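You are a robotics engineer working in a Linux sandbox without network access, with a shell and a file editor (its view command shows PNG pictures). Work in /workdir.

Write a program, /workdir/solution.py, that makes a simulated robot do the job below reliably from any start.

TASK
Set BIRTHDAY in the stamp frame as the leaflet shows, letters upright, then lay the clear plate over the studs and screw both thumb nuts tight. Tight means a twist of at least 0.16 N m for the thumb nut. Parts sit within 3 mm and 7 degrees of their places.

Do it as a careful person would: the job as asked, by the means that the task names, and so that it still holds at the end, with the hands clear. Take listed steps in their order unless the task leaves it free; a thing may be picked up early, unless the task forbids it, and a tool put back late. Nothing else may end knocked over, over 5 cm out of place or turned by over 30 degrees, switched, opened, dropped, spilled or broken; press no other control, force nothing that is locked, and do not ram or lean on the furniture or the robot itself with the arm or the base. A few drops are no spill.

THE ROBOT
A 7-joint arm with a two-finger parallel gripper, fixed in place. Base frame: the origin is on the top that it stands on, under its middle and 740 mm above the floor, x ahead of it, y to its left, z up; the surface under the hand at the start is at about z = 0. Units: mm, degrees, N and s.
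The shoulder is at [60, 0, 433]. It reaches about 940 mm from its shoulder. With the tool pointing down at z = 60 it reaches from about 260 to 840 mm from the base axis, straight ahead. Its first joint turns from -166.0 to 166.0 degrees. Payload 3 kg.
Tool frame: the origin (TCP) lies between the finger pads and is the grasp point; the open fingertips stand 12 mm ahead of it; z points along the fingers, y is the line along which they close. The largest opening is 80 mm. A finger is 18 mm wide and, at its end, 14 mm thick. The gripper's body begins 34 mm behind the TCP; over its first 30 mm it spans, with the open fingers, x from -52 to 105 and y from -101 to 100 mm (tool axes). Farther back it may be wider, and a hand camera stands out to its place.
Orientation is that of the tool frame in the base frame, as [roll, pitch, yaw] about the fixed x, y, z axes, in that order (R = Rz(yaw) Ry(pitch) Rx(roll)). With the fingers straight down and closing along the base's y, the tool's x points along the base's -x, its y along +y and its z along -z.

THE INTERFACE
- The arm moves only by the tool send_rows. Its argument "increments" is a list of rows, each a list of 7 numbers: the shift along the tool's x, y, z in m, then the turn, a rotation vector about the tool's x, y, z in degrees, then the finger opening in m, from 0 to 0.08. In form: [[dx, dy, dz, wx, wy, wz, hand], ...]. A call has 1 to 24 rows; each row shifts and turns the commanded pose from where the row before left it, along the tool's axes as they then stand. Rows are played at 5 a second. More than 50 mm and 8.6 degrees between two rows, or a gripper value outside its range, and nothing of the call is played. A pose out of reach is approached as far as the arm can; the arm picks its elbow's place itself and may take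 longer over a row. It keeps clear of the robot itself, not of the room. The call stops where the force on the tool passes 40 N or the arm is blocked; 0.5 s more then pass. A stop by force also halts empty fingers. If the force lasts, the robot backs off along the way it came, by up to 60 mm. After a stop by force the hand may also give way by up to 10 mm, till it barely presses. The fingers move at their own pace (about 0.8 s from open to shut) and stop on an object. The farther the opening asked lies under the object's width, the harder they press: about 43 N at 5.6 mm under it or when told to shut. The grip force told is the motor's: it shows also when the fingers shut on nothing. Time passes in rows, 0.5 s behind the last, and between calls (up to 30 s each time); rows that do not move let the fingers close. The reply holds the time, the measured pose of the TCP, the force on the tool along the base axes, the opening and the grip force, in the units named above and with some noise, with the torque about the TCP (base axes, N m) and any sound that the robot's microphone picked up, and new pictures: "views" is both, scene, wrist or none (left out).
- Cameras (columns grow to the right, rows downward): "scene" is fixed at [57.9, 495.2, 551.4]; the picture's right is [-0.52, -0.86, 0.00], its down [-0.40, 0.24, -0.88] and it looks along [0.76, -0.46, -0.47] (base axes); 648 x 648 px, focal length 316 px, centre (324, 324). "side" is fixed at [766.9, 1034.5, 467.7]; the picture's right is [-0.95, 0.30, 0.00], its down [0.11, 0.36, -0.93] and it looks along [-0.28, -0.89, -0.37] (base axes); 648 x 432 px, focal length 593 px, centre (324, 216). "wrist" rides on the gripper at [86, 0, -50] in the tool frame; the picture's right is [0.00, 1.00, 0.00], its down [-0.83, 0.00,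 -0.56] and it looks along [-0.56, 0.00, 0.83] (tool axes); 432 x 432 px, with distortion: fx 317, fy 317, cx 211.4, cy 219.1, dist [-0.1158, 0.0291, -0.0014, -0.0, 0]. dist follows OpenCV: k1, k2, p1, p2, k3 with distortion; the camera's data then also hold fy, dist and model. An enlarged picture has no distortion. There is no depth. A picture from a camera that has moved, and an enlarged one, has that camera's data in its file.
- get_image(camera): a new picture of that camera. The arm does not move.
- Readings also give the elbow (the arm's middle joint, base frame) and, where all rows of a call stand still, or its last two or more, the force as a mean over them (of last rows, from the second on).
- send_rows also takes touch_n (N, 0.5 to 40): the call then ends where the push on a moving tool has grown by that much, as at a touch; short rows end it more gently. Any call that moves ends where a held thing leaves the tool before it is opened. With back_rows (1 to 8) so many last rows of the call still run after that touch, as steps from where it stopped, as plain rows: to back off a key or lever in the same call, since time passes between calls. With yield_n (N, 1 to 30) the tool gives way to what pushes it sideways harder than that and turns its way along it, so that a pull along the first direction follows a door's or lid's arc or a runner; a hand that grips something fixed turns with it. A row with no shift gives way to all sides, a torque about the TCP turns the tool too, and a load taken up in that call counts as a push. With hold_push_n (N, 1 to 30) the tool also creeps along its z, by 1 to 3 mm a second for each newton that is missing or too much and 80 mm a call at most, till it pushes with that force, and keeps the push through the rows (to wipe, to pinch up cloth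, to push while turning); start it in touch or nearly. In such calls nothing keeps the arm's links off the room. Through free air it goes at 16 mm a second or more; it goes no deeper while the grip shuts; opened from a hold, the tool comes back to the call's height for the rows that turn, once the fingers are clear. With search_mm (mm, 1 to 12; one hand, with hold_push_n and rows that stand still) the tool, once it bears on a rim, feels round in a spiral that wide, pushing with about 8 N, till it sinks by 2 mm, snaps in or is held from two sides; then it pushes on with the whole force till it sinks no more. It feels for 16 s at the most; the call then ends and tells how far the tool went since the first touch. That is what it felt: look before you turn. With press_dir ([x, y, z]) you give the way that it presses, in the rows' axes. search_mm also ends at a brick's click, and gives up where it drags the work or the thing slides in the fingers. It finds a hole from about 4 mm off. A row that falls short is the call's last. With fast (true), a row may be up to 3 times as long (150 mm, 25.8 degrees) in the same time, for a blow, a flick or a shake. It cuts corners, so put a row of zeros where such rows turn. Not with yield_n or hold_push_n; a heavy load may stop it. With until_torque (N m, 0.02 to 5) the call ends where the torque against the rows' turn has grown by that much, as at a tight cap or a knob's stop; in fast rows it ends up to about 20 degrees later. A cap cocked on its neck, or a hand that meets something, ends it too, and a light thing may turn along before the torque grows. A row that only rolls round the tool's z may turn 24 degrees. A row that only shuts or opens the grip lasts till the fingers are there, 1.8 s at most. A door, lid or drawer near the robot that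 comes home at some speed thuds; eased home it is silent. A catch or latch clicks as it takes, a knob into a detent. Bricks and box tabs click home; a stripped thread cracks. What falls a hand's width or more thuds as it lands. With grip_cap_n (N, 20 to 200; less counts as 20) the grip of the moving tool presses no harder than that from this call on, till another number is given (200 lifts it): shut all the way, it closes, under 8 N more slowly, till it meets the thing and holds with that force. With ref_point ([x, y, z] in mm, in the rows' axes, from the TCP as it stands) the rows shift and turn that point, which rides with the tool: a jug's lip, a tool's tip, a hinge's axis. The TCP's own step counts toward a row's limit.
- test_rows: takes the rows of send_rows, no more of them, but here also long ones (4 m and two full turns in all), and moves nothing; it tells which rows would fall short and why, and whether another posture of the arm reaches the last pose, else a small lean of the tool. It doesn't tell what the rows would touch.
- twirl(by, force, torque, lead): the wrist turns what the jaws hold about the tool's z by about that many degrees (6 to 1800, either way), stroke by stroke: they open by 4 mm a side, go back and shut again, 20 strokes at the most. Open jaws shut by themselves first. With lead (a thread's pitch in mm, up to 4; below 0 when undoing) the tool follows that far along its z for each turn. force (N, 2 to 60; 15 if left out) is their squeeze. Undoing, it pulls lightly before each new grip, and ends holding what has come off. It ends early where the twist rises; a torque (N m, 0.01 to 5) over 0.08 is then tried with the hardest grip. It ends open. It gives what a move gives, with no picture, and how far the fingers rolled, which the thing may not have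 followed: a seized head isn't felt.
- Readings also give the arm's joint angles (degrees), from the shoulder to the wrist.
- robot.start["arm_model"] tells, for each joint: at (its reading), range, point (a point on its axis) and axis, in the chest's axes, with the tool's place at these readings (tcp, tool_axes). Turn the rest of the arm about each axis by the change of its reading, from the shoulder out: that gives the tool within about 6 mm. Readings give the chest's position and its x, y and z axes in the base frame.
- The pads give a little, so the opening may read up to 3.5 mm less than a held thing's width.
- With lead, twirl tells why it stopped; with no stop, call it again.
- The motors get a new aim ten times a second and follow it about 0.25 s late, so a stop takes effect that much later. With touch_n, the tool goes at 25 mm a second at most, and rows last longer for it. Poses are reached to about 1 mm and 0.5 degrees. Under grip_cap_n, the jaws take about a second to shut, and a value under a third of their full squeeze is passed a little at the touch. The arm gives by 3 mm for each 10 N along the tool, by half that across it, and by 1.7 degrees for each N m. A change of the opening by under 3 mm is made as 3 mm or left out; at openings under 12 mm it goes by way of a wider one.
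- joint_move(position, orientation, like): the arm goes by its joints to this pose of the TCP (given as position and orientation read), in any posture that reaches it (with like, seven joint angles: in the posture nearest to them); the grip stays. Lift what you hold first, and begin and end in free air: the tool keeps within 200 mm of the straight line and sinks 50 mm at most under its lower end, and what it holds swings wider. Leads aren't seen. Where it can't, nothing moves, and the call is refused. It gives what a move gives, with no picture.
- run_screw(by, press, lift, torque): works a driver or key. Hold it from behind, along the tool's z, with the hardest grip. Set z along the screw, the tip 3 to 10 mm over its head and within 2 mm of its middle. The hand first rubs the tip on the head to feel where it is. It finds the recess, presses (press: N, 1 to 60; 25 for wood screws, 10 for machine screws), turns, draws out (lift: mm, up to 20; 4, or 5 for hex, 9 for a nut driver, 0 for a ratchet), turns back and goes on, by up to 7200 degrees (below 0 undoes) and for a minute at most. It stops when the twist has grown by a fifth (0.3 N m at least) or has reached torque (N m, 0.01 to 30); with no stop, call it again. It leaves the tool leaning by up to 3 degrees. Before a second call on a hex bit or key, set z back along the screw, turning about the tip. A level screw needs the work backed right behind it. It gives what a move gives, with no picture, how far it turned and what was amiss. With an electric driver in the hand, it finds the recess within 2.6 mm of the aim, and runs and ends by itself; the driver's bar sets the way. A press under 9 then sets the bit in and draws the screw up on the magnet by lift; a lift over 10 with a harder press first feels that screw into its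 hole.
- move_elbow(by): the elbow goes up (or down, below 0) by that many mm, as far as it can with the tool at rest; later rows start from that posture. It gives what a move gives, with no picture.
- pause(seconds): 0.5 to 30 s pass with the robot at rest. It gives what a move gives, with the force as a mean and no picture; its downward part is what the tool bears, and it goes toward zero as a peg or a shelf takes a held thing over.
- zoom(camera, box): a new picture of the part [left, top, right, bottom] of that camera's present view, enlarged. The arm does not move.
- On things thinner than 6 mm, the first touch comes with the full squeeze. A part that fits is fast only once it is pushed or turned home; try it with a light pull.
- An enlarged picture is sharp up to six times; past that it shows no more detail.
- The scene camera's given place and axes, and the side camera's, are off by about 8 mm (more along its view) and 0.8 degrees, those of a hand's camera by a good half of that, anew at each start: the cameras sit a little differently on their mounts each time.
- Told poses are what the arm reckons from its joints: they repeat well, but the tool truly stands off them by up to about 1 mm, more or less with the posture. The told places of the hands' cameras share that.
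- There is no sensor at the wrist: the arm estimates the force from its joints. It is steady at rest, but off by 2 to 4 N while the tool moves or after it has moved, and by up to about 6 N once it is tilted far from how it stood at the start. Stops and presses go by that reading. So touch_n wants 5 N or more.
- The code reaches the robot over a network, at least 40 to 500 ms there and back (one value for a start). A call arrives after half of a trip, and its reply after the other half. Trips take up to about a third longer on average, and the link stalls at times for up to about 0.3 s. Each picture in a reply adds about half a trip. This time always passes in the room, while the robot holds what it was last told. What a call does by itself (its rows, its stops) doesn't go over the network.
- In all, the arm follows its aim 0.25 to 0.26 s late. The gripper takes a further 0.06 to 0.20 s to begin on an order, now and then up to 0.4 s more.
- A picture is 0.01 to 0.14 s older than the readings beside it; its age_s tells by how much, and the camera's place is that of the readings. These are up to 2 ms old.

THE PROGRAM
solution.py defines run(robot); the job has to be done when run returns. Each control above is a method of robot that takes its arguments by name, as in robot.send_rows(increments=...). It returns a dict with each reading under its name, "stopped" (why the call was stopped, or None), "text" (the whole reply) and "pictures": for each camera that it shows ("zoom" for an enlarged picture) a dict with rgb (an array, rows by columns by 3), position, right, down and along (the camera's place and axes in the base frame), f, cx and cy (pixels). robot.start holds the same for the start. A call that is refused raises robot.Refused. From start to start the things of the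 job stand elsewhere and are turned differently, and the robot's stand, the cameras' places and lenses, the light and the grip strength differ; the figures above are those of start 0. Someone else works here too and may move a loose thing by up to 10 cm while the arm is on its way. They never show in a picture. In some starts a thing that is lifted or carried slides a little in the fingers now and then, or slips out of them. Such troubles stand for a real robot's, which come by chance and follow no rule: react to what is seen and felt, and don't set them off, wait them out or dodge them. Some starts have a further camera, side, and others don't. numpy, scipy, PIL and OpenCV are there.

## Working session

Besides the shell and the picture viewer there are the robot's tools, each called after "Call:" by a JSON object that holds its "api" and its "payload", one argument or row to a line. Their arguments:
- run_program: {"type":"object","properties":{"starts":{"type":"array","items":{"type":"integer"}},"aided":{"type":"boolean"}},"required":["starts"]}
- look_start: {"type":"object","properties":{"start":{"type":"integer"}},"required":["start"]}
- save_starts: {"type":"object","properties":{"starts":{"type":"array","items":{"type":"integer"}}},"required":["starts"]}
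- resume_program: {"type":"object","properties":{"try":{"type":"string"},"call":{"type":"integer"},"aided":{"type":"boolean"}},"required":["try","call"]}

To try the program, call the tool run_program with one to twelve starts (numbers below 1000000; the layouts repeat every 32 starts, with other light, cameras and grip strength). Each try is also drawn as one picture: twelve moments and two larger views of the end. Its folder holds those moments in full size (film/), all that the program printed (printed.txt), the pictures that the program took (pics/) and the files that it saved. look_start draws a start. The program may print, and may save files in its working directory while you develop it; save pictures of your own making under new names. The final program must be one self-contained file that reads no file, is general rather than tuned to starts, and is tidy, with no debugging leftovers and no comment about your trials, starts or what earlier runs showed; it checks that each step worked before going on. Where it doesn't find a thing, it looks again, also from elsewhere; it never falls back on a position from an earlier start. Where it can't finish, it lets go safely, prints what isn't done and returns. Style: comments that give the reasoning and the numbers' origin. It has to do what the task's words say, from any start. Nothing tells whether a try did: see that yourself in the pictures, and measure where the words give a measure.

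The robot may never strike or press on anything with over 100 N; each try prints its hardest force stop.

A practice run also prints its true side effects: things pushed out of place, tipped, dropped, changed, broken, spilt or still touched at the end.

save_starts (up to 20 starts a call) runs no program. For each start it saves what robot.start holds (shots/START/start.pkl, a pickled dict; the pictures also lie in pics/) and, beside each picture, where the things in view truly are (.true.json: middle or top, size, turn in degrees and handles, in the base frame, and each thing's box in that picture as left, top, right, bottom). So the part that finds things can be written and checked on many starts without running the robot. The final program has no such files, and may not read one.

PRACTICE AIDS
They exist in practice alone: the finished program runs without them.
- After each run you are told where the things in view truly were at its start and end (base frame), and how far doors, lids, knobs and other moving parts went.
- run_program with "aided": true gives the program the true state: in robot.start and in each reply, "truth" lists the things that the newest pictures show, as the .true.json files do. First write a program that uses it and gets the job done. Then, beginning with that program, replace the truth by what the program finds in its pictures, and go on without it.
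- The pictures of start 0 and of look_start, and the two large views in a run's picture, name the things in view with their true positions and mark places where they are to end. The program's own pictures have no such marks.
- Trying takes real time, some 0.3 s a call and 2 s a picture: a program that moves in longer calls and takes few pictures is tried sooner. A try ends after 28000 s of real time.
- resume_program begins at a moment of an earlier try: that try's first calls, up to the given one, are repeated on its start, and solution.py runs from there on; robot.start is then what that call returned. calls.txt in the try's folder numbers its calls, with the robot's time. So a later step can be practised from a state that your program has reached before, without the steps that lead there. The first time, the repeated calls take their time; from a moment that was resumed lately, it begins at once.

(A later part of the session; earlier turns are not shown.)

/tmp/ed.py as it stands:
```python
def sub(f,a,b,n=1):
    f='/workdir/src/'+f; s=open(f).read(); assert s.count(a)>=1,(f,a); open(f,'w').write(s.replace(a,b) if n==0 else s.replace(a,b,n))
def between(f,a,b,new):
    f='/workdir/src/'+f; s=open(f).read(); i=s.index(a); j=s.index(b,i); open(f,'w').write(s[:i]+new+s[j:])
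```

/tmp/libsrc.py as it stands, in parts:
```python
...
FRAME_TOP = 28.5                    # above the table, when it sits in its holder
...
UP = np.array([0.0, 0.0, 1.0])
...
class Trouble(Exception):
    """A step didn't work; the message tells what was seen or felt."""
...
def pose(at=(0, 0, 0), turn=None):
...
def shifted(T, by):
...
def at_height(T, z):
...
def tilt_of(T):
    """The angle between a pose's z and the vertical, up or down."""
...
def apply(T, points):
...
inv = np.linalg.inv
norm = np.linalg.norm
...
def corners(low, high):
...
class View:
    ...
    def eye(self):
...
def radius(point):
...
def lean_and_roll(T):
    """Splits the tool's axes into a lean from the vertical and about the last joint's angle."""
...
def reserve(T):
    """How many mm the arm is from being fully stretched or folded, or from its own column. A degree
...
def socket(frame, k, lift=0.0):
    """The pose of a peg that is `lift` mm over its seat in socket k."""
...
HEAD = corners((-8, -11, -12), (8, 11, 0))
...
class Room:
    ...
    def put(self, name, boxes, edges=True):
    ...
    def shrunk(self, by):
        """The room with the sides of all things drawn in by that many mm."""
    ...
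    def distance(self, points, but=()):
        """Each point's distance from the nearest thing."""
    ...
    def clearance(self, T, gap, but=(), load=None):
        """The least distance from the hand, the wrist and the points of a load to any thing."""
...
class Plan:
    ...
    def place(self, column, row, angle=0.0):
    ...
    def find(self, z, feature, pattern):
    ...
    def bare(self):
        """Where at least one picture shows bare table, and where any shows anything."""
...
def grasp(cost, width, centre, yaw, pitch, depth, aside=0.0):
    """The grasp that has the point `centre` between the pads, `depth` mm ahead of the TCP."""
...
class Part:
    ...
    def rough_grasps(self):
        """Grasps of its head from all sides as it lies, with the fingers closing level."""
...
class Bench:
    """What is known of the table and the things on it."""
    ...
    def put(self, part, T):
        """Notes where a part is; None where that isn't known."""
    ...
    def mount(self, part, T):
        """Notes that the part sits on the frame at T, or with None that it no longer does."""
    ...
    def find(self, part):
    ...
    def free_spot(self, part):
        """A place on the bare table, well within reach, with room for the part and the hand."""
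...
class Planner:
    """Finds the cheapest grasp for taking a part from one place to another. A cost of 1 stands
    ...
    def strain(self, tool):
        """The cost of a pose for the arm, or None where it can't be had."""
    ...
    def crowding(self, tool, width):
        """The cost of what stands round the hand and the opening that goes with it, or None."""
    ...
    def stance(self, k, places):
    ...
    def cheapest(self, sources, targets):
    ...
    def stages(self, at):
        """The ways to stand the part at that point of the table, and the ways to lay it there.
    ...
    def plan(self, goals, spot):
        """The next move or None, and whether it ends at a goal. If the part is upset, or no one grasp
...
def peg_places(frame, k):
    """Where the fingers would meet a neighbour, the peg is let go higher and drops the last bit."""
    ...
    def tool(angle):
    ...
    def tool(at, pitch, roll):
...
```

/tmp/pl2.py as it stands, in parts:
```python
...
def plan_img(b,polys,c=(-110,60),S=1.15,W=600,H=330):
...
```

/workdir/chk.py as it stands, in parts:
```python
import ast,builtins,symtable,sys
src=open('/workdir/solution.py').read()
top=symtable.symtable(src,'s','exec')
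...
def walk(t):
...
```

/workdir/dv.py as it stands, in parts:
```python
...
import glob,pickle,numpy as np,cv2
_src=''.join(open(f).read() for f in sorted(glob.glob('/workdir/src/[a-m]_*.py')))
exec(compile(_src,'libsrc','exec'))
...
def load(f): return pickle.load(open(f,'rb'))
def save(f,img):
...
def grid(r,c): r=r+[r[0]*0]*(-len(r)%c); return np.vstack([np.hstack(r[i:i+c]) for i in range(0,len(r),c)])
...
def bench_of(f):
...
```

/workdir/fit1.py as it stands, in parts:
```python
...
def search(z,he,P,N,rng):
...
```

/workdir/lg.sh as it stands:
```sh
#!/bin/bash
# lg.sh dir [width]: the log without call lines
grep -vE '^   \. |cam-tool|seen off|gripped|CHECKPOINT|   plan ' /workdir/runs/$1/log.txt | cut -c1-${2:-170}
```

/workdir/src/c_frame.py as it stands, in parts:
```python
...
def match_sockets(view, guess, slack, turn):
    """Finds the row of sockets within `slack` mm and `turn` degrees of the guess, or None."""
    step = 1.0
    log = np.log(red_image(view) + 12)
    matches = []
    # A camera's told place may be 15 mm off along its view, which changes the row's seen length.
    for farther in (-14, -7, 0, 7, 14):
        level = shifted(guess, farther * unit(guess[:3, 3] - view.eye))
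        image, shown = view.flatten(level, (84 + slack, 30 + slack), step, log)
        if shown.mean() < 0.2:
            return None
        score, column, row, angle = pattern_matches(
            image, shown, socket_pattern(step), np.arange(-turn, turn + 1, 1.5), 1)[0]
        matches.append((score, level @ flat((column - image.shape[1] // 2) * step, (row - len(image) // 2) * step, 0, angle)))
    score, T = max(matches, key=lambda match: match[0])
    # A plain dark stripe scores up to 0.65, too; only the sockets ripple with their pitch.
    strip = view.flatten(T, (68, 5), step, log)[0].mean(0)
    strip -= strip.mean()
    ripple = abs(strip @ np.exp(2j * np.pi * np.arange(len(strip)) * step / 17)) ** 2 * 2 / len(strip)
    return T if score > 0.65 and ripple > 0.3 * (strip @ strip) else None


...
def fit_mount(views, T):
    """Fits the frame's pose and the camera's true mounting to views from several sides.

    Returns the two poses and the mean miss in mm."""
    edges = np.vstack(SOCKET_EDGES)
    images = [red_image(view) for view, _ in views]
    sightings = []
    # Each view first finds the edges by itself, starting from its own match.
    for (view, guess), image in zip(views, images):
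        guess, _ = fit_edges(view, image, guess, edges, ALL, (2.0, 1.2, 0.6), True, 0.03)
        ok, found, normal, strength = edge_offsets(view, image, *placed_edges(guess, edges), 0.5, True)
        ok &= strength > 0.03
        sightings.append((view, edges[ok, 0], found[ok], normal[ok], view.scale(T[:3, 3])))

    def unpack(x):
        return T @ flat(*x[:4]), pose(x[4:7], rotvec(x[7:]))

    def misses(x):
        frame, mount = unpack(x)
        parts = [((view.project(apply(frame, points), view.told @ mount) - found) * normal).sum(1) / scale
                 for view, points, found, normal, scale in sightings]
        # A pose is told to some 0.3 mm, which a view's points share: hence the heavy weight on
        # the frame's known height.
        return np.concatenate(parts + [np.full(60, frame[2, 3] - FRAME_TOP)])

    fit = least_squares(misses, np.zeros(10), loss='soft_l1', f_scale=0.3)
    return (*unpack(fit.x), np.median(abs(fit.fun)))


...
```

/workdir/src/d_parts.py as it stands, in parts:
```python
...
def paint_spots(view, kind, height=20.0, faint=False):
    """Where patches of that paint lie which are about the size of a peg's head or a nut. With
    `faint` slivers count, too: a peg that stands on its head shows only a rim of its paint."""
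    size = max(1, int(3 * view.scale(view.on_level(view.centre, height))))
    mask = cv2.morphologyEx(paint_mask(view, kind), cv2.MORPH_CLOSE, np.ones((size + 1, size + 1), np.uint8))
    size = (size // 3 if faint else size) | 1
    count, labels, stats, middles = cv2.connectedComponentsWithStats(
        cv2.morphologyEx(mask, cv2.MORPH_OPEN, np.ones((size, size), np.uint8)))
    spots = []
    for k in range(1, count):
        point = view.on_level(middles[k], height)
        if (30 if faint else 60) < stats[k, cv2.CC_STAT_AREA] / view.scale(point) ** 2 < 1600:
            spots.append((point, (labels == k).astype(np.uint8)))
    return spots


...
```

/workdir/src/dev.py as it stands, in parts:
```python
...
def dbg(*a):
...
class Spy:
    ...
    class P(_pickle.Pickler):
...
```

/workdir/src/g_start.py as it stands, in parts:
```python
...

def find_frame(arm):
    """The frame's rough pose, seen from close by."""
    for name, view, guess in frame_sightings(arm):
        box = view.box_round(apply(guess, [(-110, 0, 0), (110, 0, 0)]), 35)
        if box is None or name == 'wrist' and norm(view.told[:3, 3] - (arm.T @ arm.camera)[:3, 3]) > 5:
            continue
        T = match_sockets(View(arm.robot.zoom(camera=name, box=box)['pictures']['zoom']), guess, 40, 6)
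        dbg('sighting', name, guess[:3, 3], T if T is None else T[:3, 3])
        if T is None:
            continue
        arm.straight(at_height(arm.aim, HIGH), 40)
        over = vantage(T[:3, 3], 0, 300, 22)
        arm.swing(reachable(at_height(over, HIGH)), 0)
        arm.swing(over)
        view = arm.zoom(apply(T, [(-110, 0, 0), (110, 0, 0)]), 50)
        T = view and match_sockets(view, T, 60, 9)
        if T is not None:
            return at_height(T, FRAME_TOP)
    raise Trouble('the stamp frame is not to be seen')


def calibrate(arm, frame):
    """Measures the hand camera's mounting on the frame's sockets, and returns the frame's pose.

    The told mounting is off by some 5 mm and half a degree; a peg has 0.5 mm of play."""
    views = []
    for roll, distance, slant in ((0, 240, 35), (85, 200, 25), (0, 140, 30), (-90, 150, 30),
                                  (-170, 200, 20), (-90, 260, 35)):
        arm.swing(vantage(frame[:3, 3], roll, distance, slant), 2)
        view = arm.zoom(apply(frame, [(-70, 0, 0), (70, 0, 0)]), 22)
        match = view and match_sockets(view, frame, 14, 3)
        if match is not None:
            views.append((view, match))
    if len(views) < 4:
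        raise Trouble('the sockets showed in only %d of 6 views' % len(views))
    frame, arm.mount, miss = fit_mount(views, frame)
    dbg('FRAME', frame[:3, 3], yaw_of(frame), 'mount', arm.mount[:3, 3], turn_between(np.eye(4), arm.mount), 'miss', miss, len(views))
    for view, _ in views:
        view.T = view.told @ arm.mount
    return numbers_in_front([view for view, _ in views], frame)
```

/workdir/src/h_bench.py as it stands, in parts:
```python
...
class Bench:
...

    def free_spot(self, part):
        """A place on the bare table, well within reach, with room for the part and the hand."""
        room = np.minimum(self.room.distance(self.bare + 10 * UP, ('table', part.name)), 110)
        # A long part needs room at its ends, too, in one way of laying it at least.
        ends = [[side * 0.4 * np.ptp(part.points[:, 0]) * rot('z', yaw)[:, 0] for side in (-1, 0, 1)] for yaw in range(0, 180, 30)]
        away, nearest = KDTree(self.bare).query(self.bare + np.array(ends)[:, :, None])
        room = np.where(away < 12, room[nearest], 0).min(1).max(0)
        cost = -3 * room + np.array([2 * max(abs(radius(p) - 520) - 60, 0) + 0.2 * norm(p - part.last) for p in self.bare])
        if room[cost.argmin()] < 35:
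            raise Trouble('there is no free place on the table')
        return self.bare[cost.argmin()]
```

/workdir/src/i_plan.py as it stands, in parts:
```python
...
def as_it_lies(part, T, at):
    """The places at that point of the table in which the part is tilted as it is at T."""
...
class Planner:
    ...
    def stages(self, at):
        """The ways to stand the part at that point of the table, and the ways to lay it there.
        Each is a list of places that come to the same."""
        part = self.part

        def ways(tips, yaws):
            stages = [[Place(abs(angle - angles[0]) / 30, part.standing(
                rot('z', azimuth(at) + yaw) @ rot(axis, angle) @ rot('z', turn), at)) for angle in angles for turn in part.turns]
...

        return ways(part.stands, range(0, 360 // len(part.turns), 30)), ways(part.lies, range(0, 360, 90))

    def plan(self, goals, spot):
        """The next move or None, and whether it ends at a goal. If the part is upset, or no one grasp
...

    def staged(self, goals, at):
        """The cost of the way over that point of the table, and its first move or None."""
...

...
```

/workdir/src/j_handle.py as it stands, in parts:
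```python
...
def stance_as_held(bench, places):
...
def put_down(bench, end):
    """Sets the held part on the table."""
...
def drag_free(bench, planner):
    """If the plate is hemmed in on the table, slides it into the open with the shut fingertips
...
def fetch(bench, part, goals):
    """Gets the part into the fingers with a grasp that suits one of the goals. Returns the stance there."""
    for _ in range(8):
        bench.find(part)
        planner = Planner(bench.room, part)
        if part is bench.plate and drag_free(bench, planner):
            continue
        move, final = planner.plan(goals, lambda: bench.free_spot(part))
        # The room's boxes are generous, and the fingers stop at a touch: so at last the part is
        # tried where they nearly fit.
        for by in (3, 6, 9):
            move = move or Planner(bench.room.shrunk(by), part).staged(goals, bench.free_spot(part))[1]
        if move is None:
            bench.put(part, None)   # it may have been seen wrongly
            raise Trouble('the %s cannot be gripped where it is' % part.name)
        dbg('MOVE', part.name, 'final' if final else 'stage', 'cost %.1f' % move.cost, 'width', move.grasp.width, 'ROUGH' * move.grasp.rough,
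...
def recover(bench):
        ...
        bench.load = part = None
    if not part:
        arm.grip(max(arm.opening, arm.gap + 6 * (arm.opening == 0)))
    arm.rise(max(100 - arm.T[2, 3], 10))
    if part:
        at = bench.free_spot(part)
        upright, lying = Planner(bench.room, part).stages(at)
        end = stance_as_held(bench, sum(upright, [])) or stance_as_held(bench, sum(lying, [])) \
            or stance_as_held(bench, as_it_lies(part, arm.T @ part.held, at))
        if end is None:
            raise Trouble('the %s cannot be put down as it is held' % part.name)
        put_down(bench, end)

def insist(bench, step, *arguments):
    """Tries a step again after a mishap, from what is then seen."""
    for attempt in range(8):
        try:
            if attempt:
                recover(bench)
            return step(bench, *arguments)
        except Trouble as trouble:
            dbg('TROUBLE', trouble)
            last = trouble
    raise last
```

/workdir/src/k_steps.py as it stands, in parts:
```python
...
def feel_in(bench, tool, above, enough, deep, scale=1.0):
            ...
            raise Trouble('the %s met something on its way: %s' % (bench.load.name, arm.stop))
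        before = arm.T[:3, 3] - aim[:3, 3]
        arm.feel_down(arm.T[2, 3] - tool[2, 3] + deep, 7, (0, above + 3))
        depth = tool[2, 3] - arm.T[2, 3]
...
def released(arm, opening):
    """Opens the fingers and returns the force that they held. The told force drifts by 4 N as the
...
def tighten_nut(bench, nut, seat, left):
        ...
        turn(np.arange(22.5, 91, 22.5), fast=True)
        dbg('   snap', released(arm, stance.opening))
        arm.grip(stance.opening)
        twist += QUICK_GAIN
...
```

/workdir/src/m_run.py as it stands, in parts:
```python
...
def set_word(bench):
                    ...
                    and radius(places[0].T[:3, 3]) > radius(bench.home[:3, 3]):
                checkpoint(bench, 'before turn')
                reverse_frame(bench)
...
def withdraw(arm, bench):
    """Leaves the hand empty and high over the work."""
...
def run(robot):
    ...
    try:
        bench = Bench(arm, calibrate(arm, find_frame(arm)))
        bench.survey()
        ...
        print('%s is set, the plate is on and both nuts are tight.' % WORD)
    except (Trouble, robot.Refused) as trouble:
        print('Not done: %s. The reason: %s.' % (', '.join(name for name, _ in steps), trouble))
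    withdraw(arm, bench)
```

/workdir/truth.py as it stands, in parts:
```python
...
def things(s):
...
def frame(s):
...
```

View /workdir/pics/pl2.png

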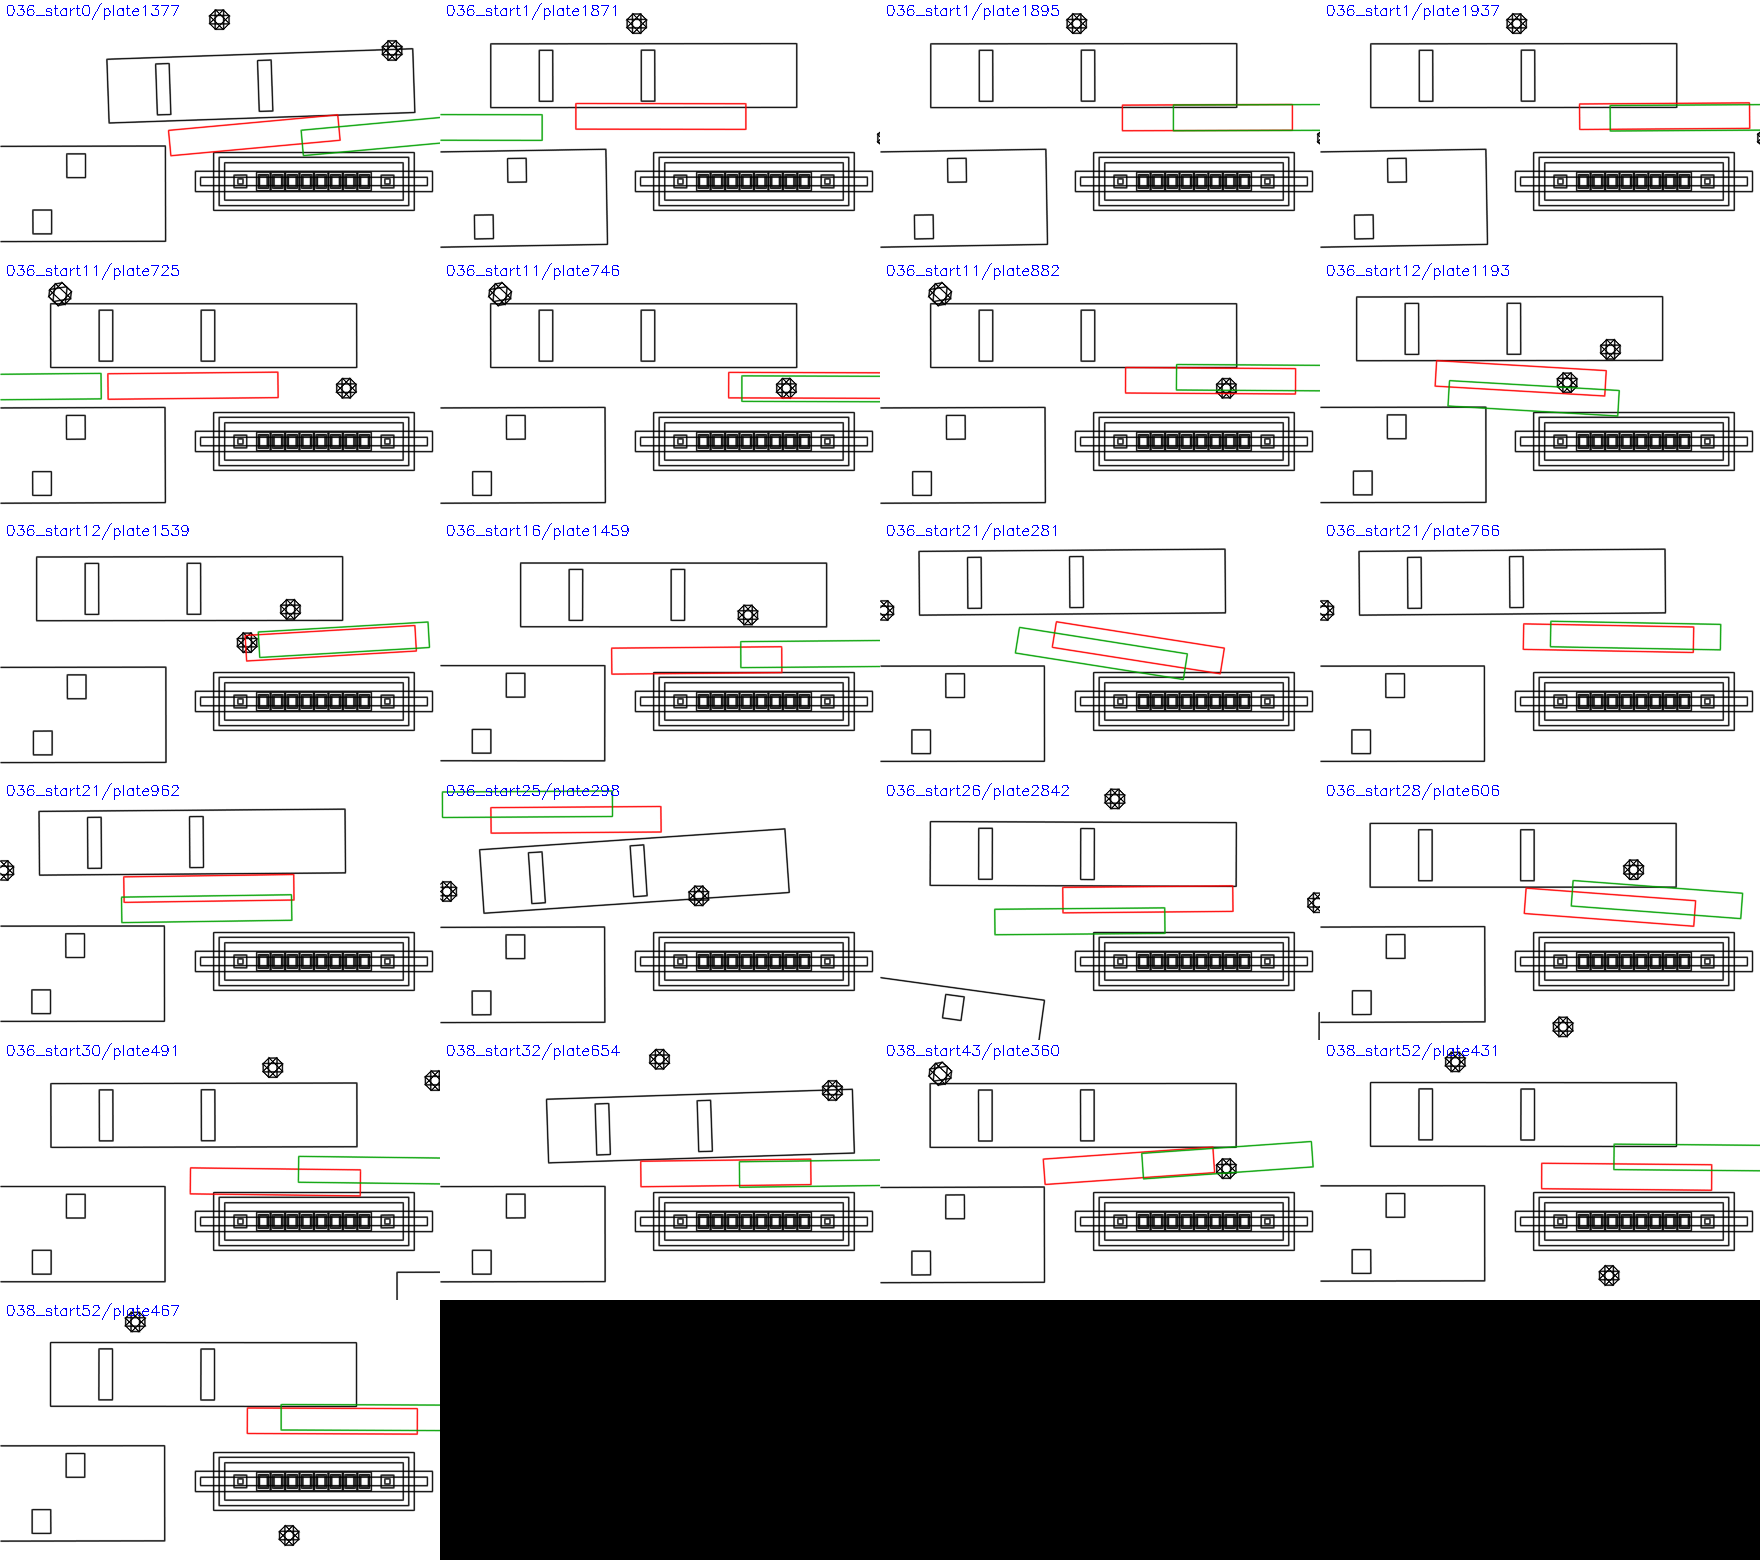

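```bash
cd /workdir && export PYTHONPATH=/workdir:/tmp:$PYTHONPATH && cat > /tmp/e1.py <<'E'
from ed import *
sub('j_handle.py','''    for _ in range(8):
        bench.find(part)
        planner = Planner(bench.room, part)
        if part is bench.plate and drag_free(bench, planner):''','''    for attempt in range(8):
        bench.find(part)
        planner = Planner(bench.room, part)
        if part is bench.plate and attempt < 4 and drag_free(bench, planner):''')
E
python /tmp/e1.py; ./lg.sh 038_start33 190 | tail -42 | head -32;  ./lg.sh 038_start57 190 | tail -36 | head -24; ls runs/038_start33/*.pkl runs/038_start57/*.pkl | grep -v held | tr '\n' ' '
```

```text
MOVE peg A stage cost 2.7 width 22  tool in part [-6.64  0.   -0.88] lean 49 35 start 1.7 end 0.9 place 0.0 cpu 41
   held peg A across 0.11 y -0.32 ray -0.17 pivot -2.8 met 0.86 
found peg A [361.08 406.1   13.5 ] 142 0
MOVE peg A final cost 0.5 width 22  tool in part [-2.5  0.   2. ] lean 0 0 start 0.0 end 0.3 place 0.0 cpu 42
   held peg A across 2.11 y 0.33 ray 1.14 pivot 0.4 met 0.95 SLID
   held peg A across -0.01 y 0.02 ray 1.25 pivot 0.0 met 0.93 
   frame at 42.5 [-1.87 -1.03  0.  ] -0.02 met 0.78
   feel (0, 0) before [ 0.51 -0.11  0.02] after [ 0.21 -0.51] depth -0.5 [-0.5, -0.2, 3.5]
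   feel (0.8, 0) before [0.47 0.36 0.42] after [0.17 0.16] depth -0.3 [-0.5, -0.1, -0.1]
   feel (-0.8, 0) before [-0.56  0.12 -0.18] after [ 0.24 -0.28] depth -0.6 [-0.6, -0.7, 0.1]
   feel (0, 0.7) before [ 0.11 -0.11 -0.48] after [-0.09 -0.11] depth -0.2 [0.1, -0.7, 0.0]
   feel (0, -0.7) before [-0.7  -0.21 -0.58] after [-0.2  -0.01] depth -0.1 [0.3, -0.1, 2.2]
   feel (1.5, 0) before [ 0.17 -0.25  0.32] after [-0.33 -0.05] depth 19.7 [-0.5, 0.5, -0.3]
   height [-0.96  1.01  1.68] free [-0.19  1.75  0.32]
SOCKET 5 0.0
MOVE peg D final cost 0.1 width 22  tool in part [-2.5  0.   2. ] lean 0 0 start 0.0 end 0.0 place 0.0 cpu 46
   held peg D across -0.09 y -0.06 ray -1.35 pivot 0.2 met 1.00 
   frame at 25.5 [-0.56 -0.84  0.  ] 0.07 met 0.94
   feel (0, 0) before [ 0.1  -0.43 -0.02] after [ 0.4  -0.23] depth 20.6 [0.1, -0.6, 0.5]
   height [-0.57  0.6   0.49] free [-1.05  0.15  1.31]
SOCKET 4 0.0
MOVE peg H final cost 0.3 width 22  tool in part [-2.5  0.   2. ] lean 0 0 start 0.2 end 0.0 place 0.0 cpu 48
FORCED DROP peg H [633.5 281.8 109.4] 3 30
TROUBLE forced drop
   fits peg H [(0.49, 94), (0.7, 93), (0.78, 87), (0.43, 87), (0.53, 95), (0.45, 87), (0.66, 93), (0.78, 86), (0.53, 81), (0.44, 178), (0.52, 174), (0.54, 176), (0.49, 173), (0.41, 171), (0.
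found peg H [663.71 293.99   8.69] 65 87
MOVE peg H stage cost 1.7 width 34.03263952245563 ROUGH tool in part [  8.61   0.01 -15.83] lean 0 0 start 0.6 end 0.0 place 0.0 cpu 56
   fits peg H [(0.56, 96), (0.78, 85), (0.51, 96), (0.81, 85), (0.41, 94), (0.53, 87), (0.56, 87), (0.44, 87), (0.59, 94), (0.81, 85), (0.57, 94), (0.81, 85), (0.43, 87), (0.56, 87), (0.41, 
found peg H [463.42 416.01   7.53] 54 85
   fits peg H [(0.51, 87), (0.75, 85), (0.53, 96), (0.52, 88), (0.75, 85), (0.43, 87), (0.52, 86), (0.47, 86), (0.55, 87), (0.74, 85), (0.51, 86), (0.52, 86), (0.74, 85), (0.45, 86), (0.54, 
found peg H [463.41 416.09   7.95] 56 85
   fits peg H [(0.45, 87), (0.77, 86), (0.57, 94), (0.77, 86), (0.54, 95), (0.38, 92), (0.41, 85), (0.57, 87), (0.45, 87), (0.76, 86), (0.53, 92), (0.76, 86), (0.53, 93), (0.41, 92), (0.46, 
   height [ 0.15 -0.17  1.03] free [ 0.13 -0.18  1.05]
SOCKET 3 0.0
MOVE peg T final cost 0.1 width 22  tool in part [2.5 0.  2. ] lean 0 0 start 0.0 end 0.0 place 0.0 cpu 61
   held peg T across -0.47 y -0.02 ray -0.44 pivot 0.6 met 0.92 
   frame at -8.5 [-0.34 -0.    0.  ] 0.06 met 1.00
   feel (0, 0) before [-0.74  0.36 -0.1 ] after [-0.84  0.36] depth 19.6 [1.6, -1.6, -0.5]
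   height [-0.58  0.66 -0.33] free [-1.07  0.24  0.51]
SOCKET 4 0.0
MOVE peg H final cost 0.1 width 22  tool in part [2.5 0.  2. ] lean 0 0 start 0.0 end 0.0 place 0.0 cpu 63
FORCED DROP peg H [424.9 375.8 107.8] 4 16
TROUBLE forced drop
found peg H [403.38 299.2   13.5 ] 107 0
MOVE peg H final cost 0.1 width 22  tool in part [2.5 0.  2. ] lean 0 0 start 0.0 end 0.0 place 0.0 cpu 64
   held peg H across 0.01 y 0.02 ray -0.91 pivot 0.5 met 0.90 
   frame at 8.5 [-0.34  0.52  0.  ] -0.04 met 0.99
   feel (0, 0) before [-0.01 -0.06  0.6 ] after [0.49 0.24] depth 20.4 [0.1, -1.8, 0.9]
   height [-0.31  0.35  0.03] free [-0.54  0.15  0.42]
SOCKET 5 0.0
MOVE peg D stage cost 2.9 width 16  tool in part [-0.   -6.64 -0.88] lean 35 35 start 1.6 end 0.9 place 0.0 cpu 69
FORCED DROP peg D [500.  620.3 105.5] 8 55
TROUBLE forced drop
   fits peg D [(0.67, 103), (0.71, 83), (0.7, 83), (0.68, 102), (0.52, 86), (0.7, 97), (0.72, 83), (0.51, 86), (0.72, 83), (0.69, 97), (0.5, 175), (0.49, 174), (0.52, 173), (0.52, 174), (0.6
found peg D [499.64 743.17   7.14] 123 83
   fits peg D [(0.62, 104), (0.71, 83), (0.6, 106), (0.7, 83), (0.52, 86), (0.67, 96), (0.71, 83), (0.56, 86), (0.68, 96), (0.71, 83), (0.51, 177), (0.47, 177), (0.51, 176), (0.59, 176), (0.
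runs/038_start33/ck85.pkl runs/038_start33/fallen155.pkl runs/038_start33/fallen189.pkl runs/038_start33/fallen321.pkl runs/038_start33/fallen349.pkl runs/038_start33/fallen365.pkl runs/038_start33/fallen381.pkl runs/038_start33/fallen397.pkl runs/038_start33/fallen413.pkl runs/038_start33/fallen429.pkl runs/038_start33/fallen445.pkl runs/038_start33/plate85.pkl runs/038_start57/ck87.pkl runs/038_start57/fallen116.pkl runs/038_start57/fallen142.pkl runs/038_start57/fallen174.pkl runs/038_start57/fallen206.pkl runs/038_start57/fallen398.pkl runs/038_start57/fallen414.pkl runs/038_start57/fallen430.pkl runs/038_start57/fallen446.pkl runs/038_start57/fallen462.pkl runs/038_start57/fallen478.pkl runs/038_start57/fallen494.pkl runs/038_start57/plate87.pkl 
```

```bash
cd /workdir && export PYTHONPATH=/workdir:/tmp:$PYTHONPATH && cat > /tmp/g1.py <<'E'
from dv import *
import time
from pl2 import plan_img
ims=[]
for d,ck,fa,k,done in (('038_start33','ck85','fallen349',4,(7,6,5)),('038_start57','ck87','fallen398',5,(0,1,2,3,4))):
    b=bench_of(d+'/'+ck+'.pkl'); name,views,point,fits=load('runs/%s/%s.pkl'%(d,fa))
    for j in done: b.mount(b.pegs[j],socket(b.frame.T,j))
    p=b.pegs[k]; b.put(p,fits[0][0]); P=Planner(b.room,p); at=b.free_spot(p)
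    print(d,name,p.last,'r',radius(p.last),'spot',at,radius(at))
    m=P.cheapest(P.here,P.here); print('self',m and (m.start.cost,m.grasp.tool[:3,3],tilt_of(m.start.tool)))
    R=Planner(b.room,p,p.rough_grasps()); m=R.cheapest(P.here,P.here); print('rough self',m and (m.start.cost,m.grasp.tool[:3,3],tilt_of(m.start.tool)))
    up,ly=P.stages(at); print(len(up),len(ly),[bool(P.cheapest(P.here,s)) for s in up],[bool(P.cheapest(P.here,s)) for s in ly])
    g=peg_places(b.frame.T,k); print([bool(P.cheapest(s,g)) for s in up])
    t=time.time(); mv,f=P.plan(g,lambda:at); print(mv and mv.cost,f,time.time()-t)
    ims.append(plan_img(b,[(apply(p.T,HEAD),(255,0,0)),(at+corners((-3,-3,0),(3,3,0)),(0,160,0)),(apply(inv(np.eye(4)),corners((-5,-5,0),(5,5,0))),(0,0,255))]+[(q+corners((-.5,-.5,0),(.5,.5,0)),(150,150,150)) for q in b.bare],c=(-110,-100),S=0.8,W=800,H=700))
save('pics/g1.png',grid(ims,2))
E
python /tmp/g1.py
```

```text
038_start33 peg H [463.42 416.01   7.53] r 579.4918832304054 spot [463.63 415.34   0.  ] 579.1578799774692
self (np.float64(0.13586195715036553), array([ 8.,  0., -6.]), np.float64(5.434478286014621))
rough self (np.float64(2.1344341156289846e-08), array([ 7.96, -0.12, -5.25]), np.float64(8.537736462515939e-07))
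12 16 [False, False, False, False, False, False, False, False, False, False, False, False] [False, False, False, False, True, True, True, True, False, False, False, False, False, False, False, False]
[True, True, True, True, True, True, True, True, True, True, True, True]
None False 2.250101327896118
038_start57 peg D [499.64 743.17   7.14] r 863.4771812236545 spot [442.26 209.88   0.  ] 436.09073515468793
self None
rough self None
12 16 [False, False, False, False, False, False, False, False, False, False, False, False] [False, False, False, False, False, False, False, False, False, False, False, False, False, False, False, False]
[True, True, True, True, True, True, True, True, True, True, True, True]
None False 5.483912706375122
```

View /workdir/pics/g1.png

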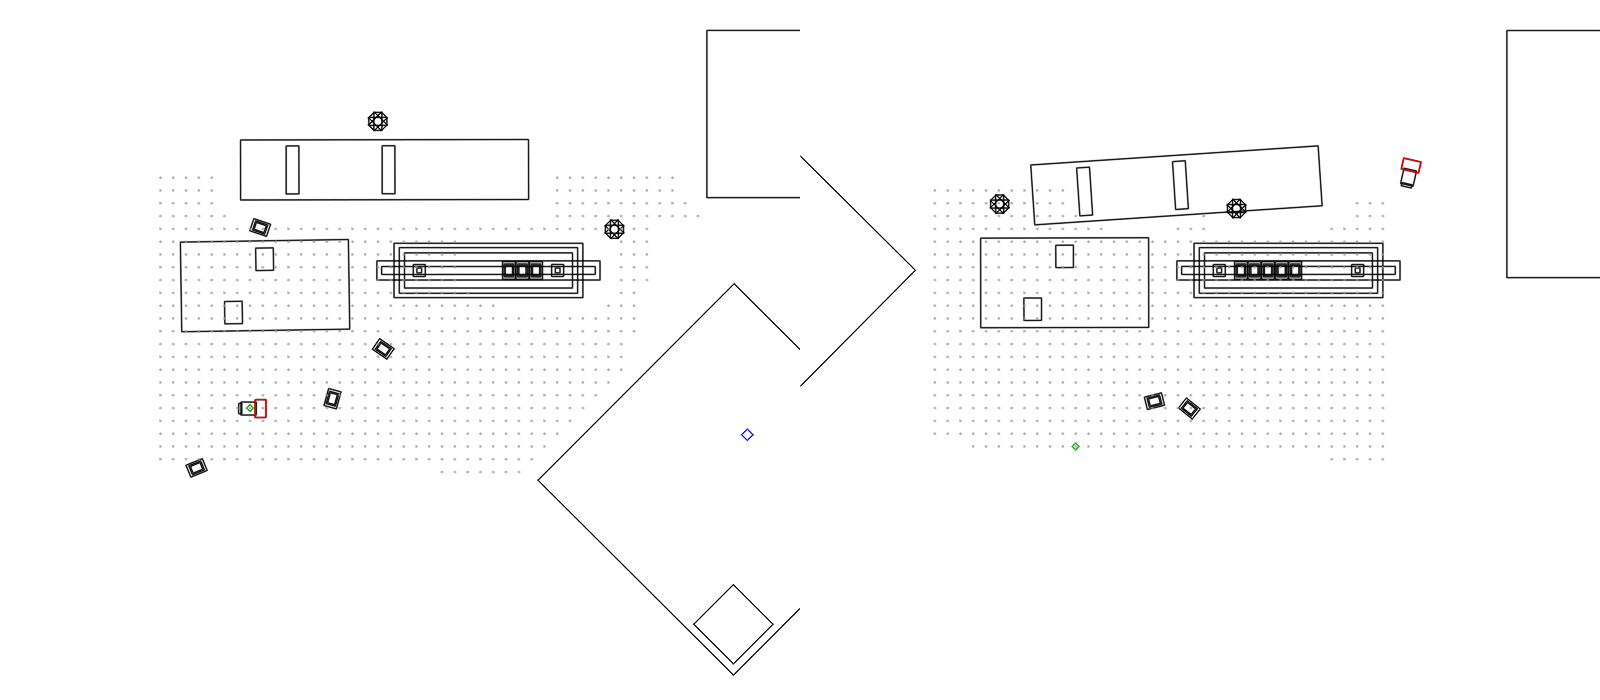

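```bash
cd /workdir && export PYTHONPATH=/workdir:/tmp:$PYTHONPATH && cat > /tmp/g2.py <<'E'
from dv import *
b=bench_of('038_start57/ck87.pkl'); name,views,point,fits=load('runs/038_start57/fallen398.pkl')
for j in range(5): b.mount(b.pegs[j],socket(b.frame.T,j))
p=b.pegs[5]; b.put(p,fits[0][0]); R=Planner(b.room,p,p.rough_grasps())
rows=[]
for g in R.grasps:
    T=p.T@g.tool
    if reserve(T)>-15: rows.append((round(reserve(T)),round(reserve(shifted(T,55*UP))),round(tilt_of(T)),round(lean_and_roll(T)[1]),R.strain(T),R.crowding(T,g.width),round(g.width),{n:round(b.room.clearance(T,g.width+6,[m for m in b.room.things if m not in(n,'stand')]),1) for n in b.room.things if b.room.things[n][0] and n!=p.name and b.room.clearance(T,g.width+6,[m for m in b.room.things if m not in(n,'stand')])<4}))
for r in sorted(rows,key=lambda r:-r[0])[:25]: print(r)
print(len(rows))
E
python /tmp/g2.py
```

```text
0
```

```bash
cd /workdir && export PYTHONPATH=/workdir:/tmp:$PYTHONPATH && grep -n "free_spot" src/*.py && cat > /tmp/e1.py <<'E'
from ed import *
between('h_bench.py','    def free_spot(self, part):','        room = np.minimum','''    def free_spots(self, part):
        """Up to four places on the bare table, well within reach, with room for the part and the
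        hand; the best one first."""
''')
sub('h_bench.py','''        if room[cost.argmin()] < 35:
            raise Trouble('there is no free place on the table')
        return self.bare[cost.argmin()]
''','''        spots = []
        for k in cost.argsort():
            if room[k] > 35 and all(norm(self.bare[k] - spot) > 70 for spot in spots):
                spots.append(self.bare[k])
        return spots[:4]
''')
between('i_plan.py','    def plan(self, goals, spot):','    def staged(','''    def plan(self, goals, spots):
        """The next move or None, and whether it ends at a goal. If the part is upset, or no one grasp
        suits both ends, it first goes to the table at one of the `spots`."""
        direct = None if self.part.upset else self.cheapest(self.here, goals)
        if direct and direct.cost < 4.5:
            return direct, True
        cost, first = next((way for way in (self.staged(goals, at) for at in spots) if way[1]), (np.inf, None))
        # A second grasp takes time and is one more chance for a slip.
        return (direct, True) if direct and direct.cost < cost + 1 else (first, False)

''')
sub('i_plan.py','ways(part.lies, range(0, 360, 90))','ways(part.lies, range(0, 360, 45))')
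sub('j_handle.py','''        move, final = planner.plan(goals, lambda: bench.free_spot(part))
''','''        spots = bench.free_spots(part)
        move, final = planner.plan(goals, spots)
''')
sub('j_handle.py','''            move = move or Planner(bench.room.shrunk(by), part).staged(goals, bench.free_spot(part))[1]
''','''            if move is None:
                move, final = Planner(bench.room.shrunk(by), part).plan(goals, spots[:1])
''')
between('j_handle.py','''    if part:
        at = bench.free_spot(part)''','\n\ndef insist','''    if not part:
        return
    for at in bench.free_spots(part):
        upright, lying = Planner(bench.room, part).stages(at)
        end = stance_as_held(bench, sum(upright, [])) or stance_as_held(bench, sum(lying, [])) \\
            or stance_as_held(bench, as_it_lies(part, arm.T @ part.held, at))
        if end:
            return put_down(bench, end)
    raise Trouble('the %s cannot be put down as it is held' % part.name)
''')
E
python /tmp/e1.py; python chk.py; cat > /tmp/g1.py <<'E'
from dv import *
import time
for d,ck,fa,k,done in (('038_start33','ck85','fallen349',4,(7,6,5)),('038_start57','ck87','fallen398',5,(0,1,2,3,4))):
    b=bench_of(d+'/'+ck+'.pkl'); name,views,point,fits=load('runs/%s/%s.pkl'%(d,fa))
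    for j in done: b.mount(b.pegs[j],socket(b.frame.T,j))
    p=b.pegs[k]; b.put(p,fits[0][0]); P=Planner(b.room,p); t=time.time(); at=b.free_spots(p); print(time.time()-t,at)
    g=peg_places(b.frame.T,k)
    t=time.time(); mv,f=P.plan(g,at); print(mv and (mv.cost,mv.grasp.rough,mv.end.place.T[:3,3],tilt_of(mv.end.place.T)),f,time.time()-t)
    for a in at:
        t=time.time(); c,mv=P.staged(g,a); print(a,c,mv and (mv.cost,mv.grasp.rough,tilt_of(mv.end.place.T)),time.time()-t)
E
python /tmp/g1.py
```

```text
src/h_bench.py:313:    def free_spot(self, part):
src/j_handle.py:147:        move, final = planner.plan(goals, lambda: bench.free_spot(part))
src/j_handle.py:151:            move = move or Planner(bench.room.shrunk(by), part).staged(goals, bench.free_spot(part))[1]
src/j_handle.py:175:        at = bench.free_spot(part)
unused local misses tried
unused local sweep done
unused local play limits
unused local misses mount
unused local nut_edges aside
unused local genexpr x
unused local wooden rim
unused local best_slide row
unused local free_spot yaw
unused local ways axis
unused local ways yaw
unused local slide overlap
unused local slide x
unused local hand_poses axes
unused local _short keys
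undefined []
unused ['PLATE_HOLE', 'SOCKET_SIZE', 'auto_restore']
unused methods []
0.021544456481933594 [array([463.63, 415.34,   0.  ]), array([395.78, 438.05,   0.  ]), array([339.14, 381.56,   0.  ]), array([282.5 , 325.06,   0.  ])]
(np.float64(0.28586195715036616), False, array([380.38, 449.85,   9.21]), np.float64(84.0)) False 8.470133781433105
[463.63 415.34   0.  ] inf None 3.382364273071289
[395.78 438.05   0.  ] 2.959113179579337 (np.float64(0.28586195715036616), False, np.float64(84.0)) 4.840880393981934
[339.14 381.56   0.  ] 2.9621050510780838 (np.float64(0.288853828649113), False, np.float64(84.0)) 7.299816131591797
[282.5  325.06   0.  ] 3.022105051078086 (np.float64(0.348853828649115), False, np.float64(84.0)) 8.543501853942871
0.01825881004333496 [array([442.26, 209.88,   0.  ]), array([465.64, 413.44,   0.  ]), array([408.7 , 311.83,   0.  ]), array([533.6 , 435.82,   0.  ])]
None False 20.879544019699097
[442.26 209.88   0.  ] inf None 6.8832032680511475
[465.64 413.44   0.  ] inf None 3.7665672302246094
[408.7  311.83   0.  ] inf None 6.605122804641724
[533.6  435.82   0.  ] inf None 3.6092846393585205
```

```bash
cd /workdir && export PYTHONPATH=/workdir:/tmp:$PYTHONPATH && cat > /tmp/e1.py <<'E'
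from ed import *
sub('j_handle.py','''        for by in (3, 6, 9):
            if move is None:
                move, final = Planner(bench.room.shrunk(by), part).plan(goals, spots[:1])
''','''        for by, at in itertools.product((3, 6, 9), spots[:1]):
            move = move or Planner(bench.room.shrunk(by), part).staged(goals, at)[1]
''')
sub('h_bench.py','''        room = np.minimum(self.room.distance(self.bare + 10''','''        if not len(self.bare):
            return []
        room = np.minimum(self.room.distance(self.bare + 10''')
sub('k_steps.py','''        dbg('   snap', released(arm, stance.opening))
''','')
sub('k_steps.py','''        before = arm.T[:3, 3] - aim[:3, 3]
''','''        before = arm.T[:3, 3] - aim[:3, 3]  # dev
''')
E
python /tmp/e1.py; grep -h "^FRAME" runs/03[3-8]_start*/log.txt | awk '{print $(NF-1), $NF}' | sort -n | sed -n '1p;10p;30p;$p'; grep -h "^FRAME" runs/03[3-8]_start*/log.txt | awk '{print $NF}' | sort | uniq -c; grep -l Traceback runs/0[23]*/log.txt; grep -h "^TROUBLE" runs/03[3-4]_start*/log.txt | sed 's/peg [A-Z]/peg/; s/[0-9.]\+/N/g' | sort | uniq -c | sort -rn | head -20
```

```text
0.048042335742116894 6
0.056058116147221115 6
0.07530628278963014 6
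0.19330535186156214 6
     60 6
runs/021_start10/log.txt
runs/024_start10/log.txt
runs/025_start0/log.txt
runs/025_start1/log.txt
runs/025_start4/log.txt
     37 TROUBLE the frame does not sit in its holder
     10 TROUBLE the peg cannot be gripped where it is
      8 TROUBLE the second nut cannot be gripped where it is
      8 TROUBLE the first nut does not turn as it should; the opening is N mm
      8 TROUBLE the arm was stopped: stopped in row N: the held thing left the tool; the commanded pose is now the measured one
      5 TROUBLE the peg has moved
      3 TROUBLE the first nut is not where it was
      2 TROUBLE the peg is not seated
      2 TROUBLE the first nut is tight, but not down on the plate
      2 TROUBLE the arm was stopped: a pose was out of reach
      1 TROUBLE the second nut is tight, but not down on the plate
      1 TROUBLE the peg is not where it was
      1 TROUBLE the peg has slid too far in the fingers
```

```bash
cd /workdir && export PYTHONPATH=/workdir:/tmp:$PYTHONPATH && cat > /tmp/e1.py <<'E'
from ed import *
sub('g_start.py','''    """The frame's rough pose, seen from close by."""''','''    """The frame's pose. Each sighting is checked in an enlargement, and then from close by."""''')
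sub('g_start.py','''        if T is not None:
            return at_height(T, FRAME_TOP)
''','''        T = None if T is None else calibrate(arm, at_height(T, FRAME_TOP))
        if T is not None:
            return T
''')
sub('g_start.py','''and returns the frame's pose.
''','''and returns the frame's pose or None.
''')
sub('g_start.py','''        raise Trouble('the sockets showed in only %d of 6 views' % len(views))
    frame, arm.mount, miss = fit_mount(views, frame)
''','''        return None
    frame, mount, miss = fit_mount(views, frame)
    if miss > 0.5:
        return None
    arm.mount = mount
''')
sub('c_frame.py','Returns the two poses and the mean miss in mm.','Returns the two poses and the median miss in mm.')
sub('m_run.py','Bench(arm, calibrate(arm, find_frame(arm)))','Bench(arm, find_frame(arm))')
sub('m_run.py','''    except (Trouble, robot.Refused) as trouble:
        print('Not done: %s. The reason: %s.' % (', '.join(name for name, _ in steps), trouble))
    withdraw(arm, bench)
''','''    except (Trouble, ValueError, robot.Refused) as trouble:
        dbg(_tb.format_exc())
        print('Not done: %s. The reason: %s.' % (', '.join(name for name, _ in steps), trouble))
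    finally:
        withdraw(arm, bench)
''')
sub('j_handle.py','''        except Trouble as trouble:
            dbg('TROUBLE', trouble)
''','''        except (Trouble, ValueError) as trouble:    # a fit to a picture that shows too little may raise the latter
            dbg('TROUBLE', trouble, '' if isinstance(trouble, Trouble) else _tb.format_exc())
''')
# calibrate goes before find_frame
s=open('/workdir/src/g_start.py').read()
i,j=s.index('def find_frame'),s.index('def calibrate')
open('/workdir/src/g_start.py','w').write(s[:i]+s[j:].rstrip('\n')+'\n\n\n'+s[i:j].rstrip('\n')+'\n')
E
python /tmp/e1.py; cat src/g_start.py | sed -n '26,80p'
cat > tidy.py <<'E'
# builds the final file from src/: drops the dev statements
import ast,glob,sys,re
src=''.join(open(f).read() for f in sorted(glob.glob('/workdir/src/[a-m]_*.py')))
lines=src.split('\n'); drop=set()
for n in ast.walk(ast.parse(src)):
    if isinstance(n,ast.Expr) and isinstance(n.value,ast.Call) and getattr(n.value.func,'id','') in('dbg','keep','checkpoint'):
        drop|=set(range(n.lineno-1,n.end_lineno))
out='\n'.join(l for i,l in enumerate(lines) if i not in drop and not l.endswith('# dev'))
out=re.sub(r'\n{4,}','\n\n\n',out).rstrip('\n')+'\n'
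compile(out,'solution','exec')
assert not re.search(r'\b(dbg|keep\(|checkpoint|_time|_tb|plain\(|robot\.n)\b',out)
open(sys.argv[1],'w').write(out); print(len(out.split('\n')),'lines; longest',max(map(len,out.split('\n'))))
E
python tidy.py final.py; python chk.py | tail -3; ./build.sh x_stress
```

```text
                for _, T in frame_candidates(view)[:2]:
                    yield 'scene', view, T


def calibrate(arm, frame):
    """Measures the hand camera's mounting on the frame's sockets, and returns the frame's pose or None.

    The told mounting is off by some 5 mm and half a degree; a peg has 0.5 mm of play."""
    views = []
    for roll, distance, slant in ((0, 240, 35), (85, 200, 25), (0, 140, 30), (-90, 150, 30),
                                  (-170, 200, 20), (-90, 260, 35)):
        arm.swing(vantage(frame[:3, 3], roll, distance, slant), 2)
        view = arm.zoom(apply(frame, [(-70, 0, 0), (70, 0, 0)]), 22)
        match = view and match_sockets(view, frame, 14, 3)
        if match is not None:
            views.append((view, match))
    if len(views) < 4:
        return None
    frame, mount, miss = fit_mount(views, frame)
    if miss > 0.5:
        return None
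    arm.mount = mount
    dbg('FRAME', frame[:3, 3], yaw_of(frame), 'mount', arm.mount[:3, 3], turn_between(np.eye(4), arm.mount), 'miss', miss, len(views))
    for view, _ in views:
        view.T = view.told @ arm.mount
    return numbers_in_front([view for view, _ in views], frame)


def find_frame(arm):
    """The frame's pose. Each sighting is checked in an enlargement, and then from close by."""
    for name, view, guess in frame_sightings(arm):
        box = view.box_round(apply(guess, [(-110, 0, 0), (110, 0, 0)]), 35)
        if box is None or name == 'wrist' and norm(view.told[:3, 3] - (arm.T @ arm.camera)[:3, 3]) > 5:
            continue
        T = match_sockets(View(arm.robot.zoom(camera=name, box=box)['pictures']['zoom']), guess, 40, 6)
        dbg('sighting', name, guess[:3, 3], T if T is None else T[:3, 3])
        if T is None:
            continue
        arm.straight(at_height(arm.aim, HIGH), 40)
        over = vantage(T[:3, 3], 0, 300, 22)
        arm.swing(reachable(at_height(over, HIGH)), 0)
        arm.swing(over)
        view = arm.zoom(apply(T, [(-110, 0, 0), (110, 0, 0)]), 50)
        T = view and match_sockets(view, T, 60, 9)
        T = None if T is None else calibrate(arm, at_height(T, FRAME_TOP))
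        if T is not None:
            return T
    raise Trouble('the stamp frame is not to be seen')
2691 lines; longest 135
undefined []
unused ['PLATE_HOLE', 'SOCKET_SIZE', 'auto_restore']
unused methods []
```

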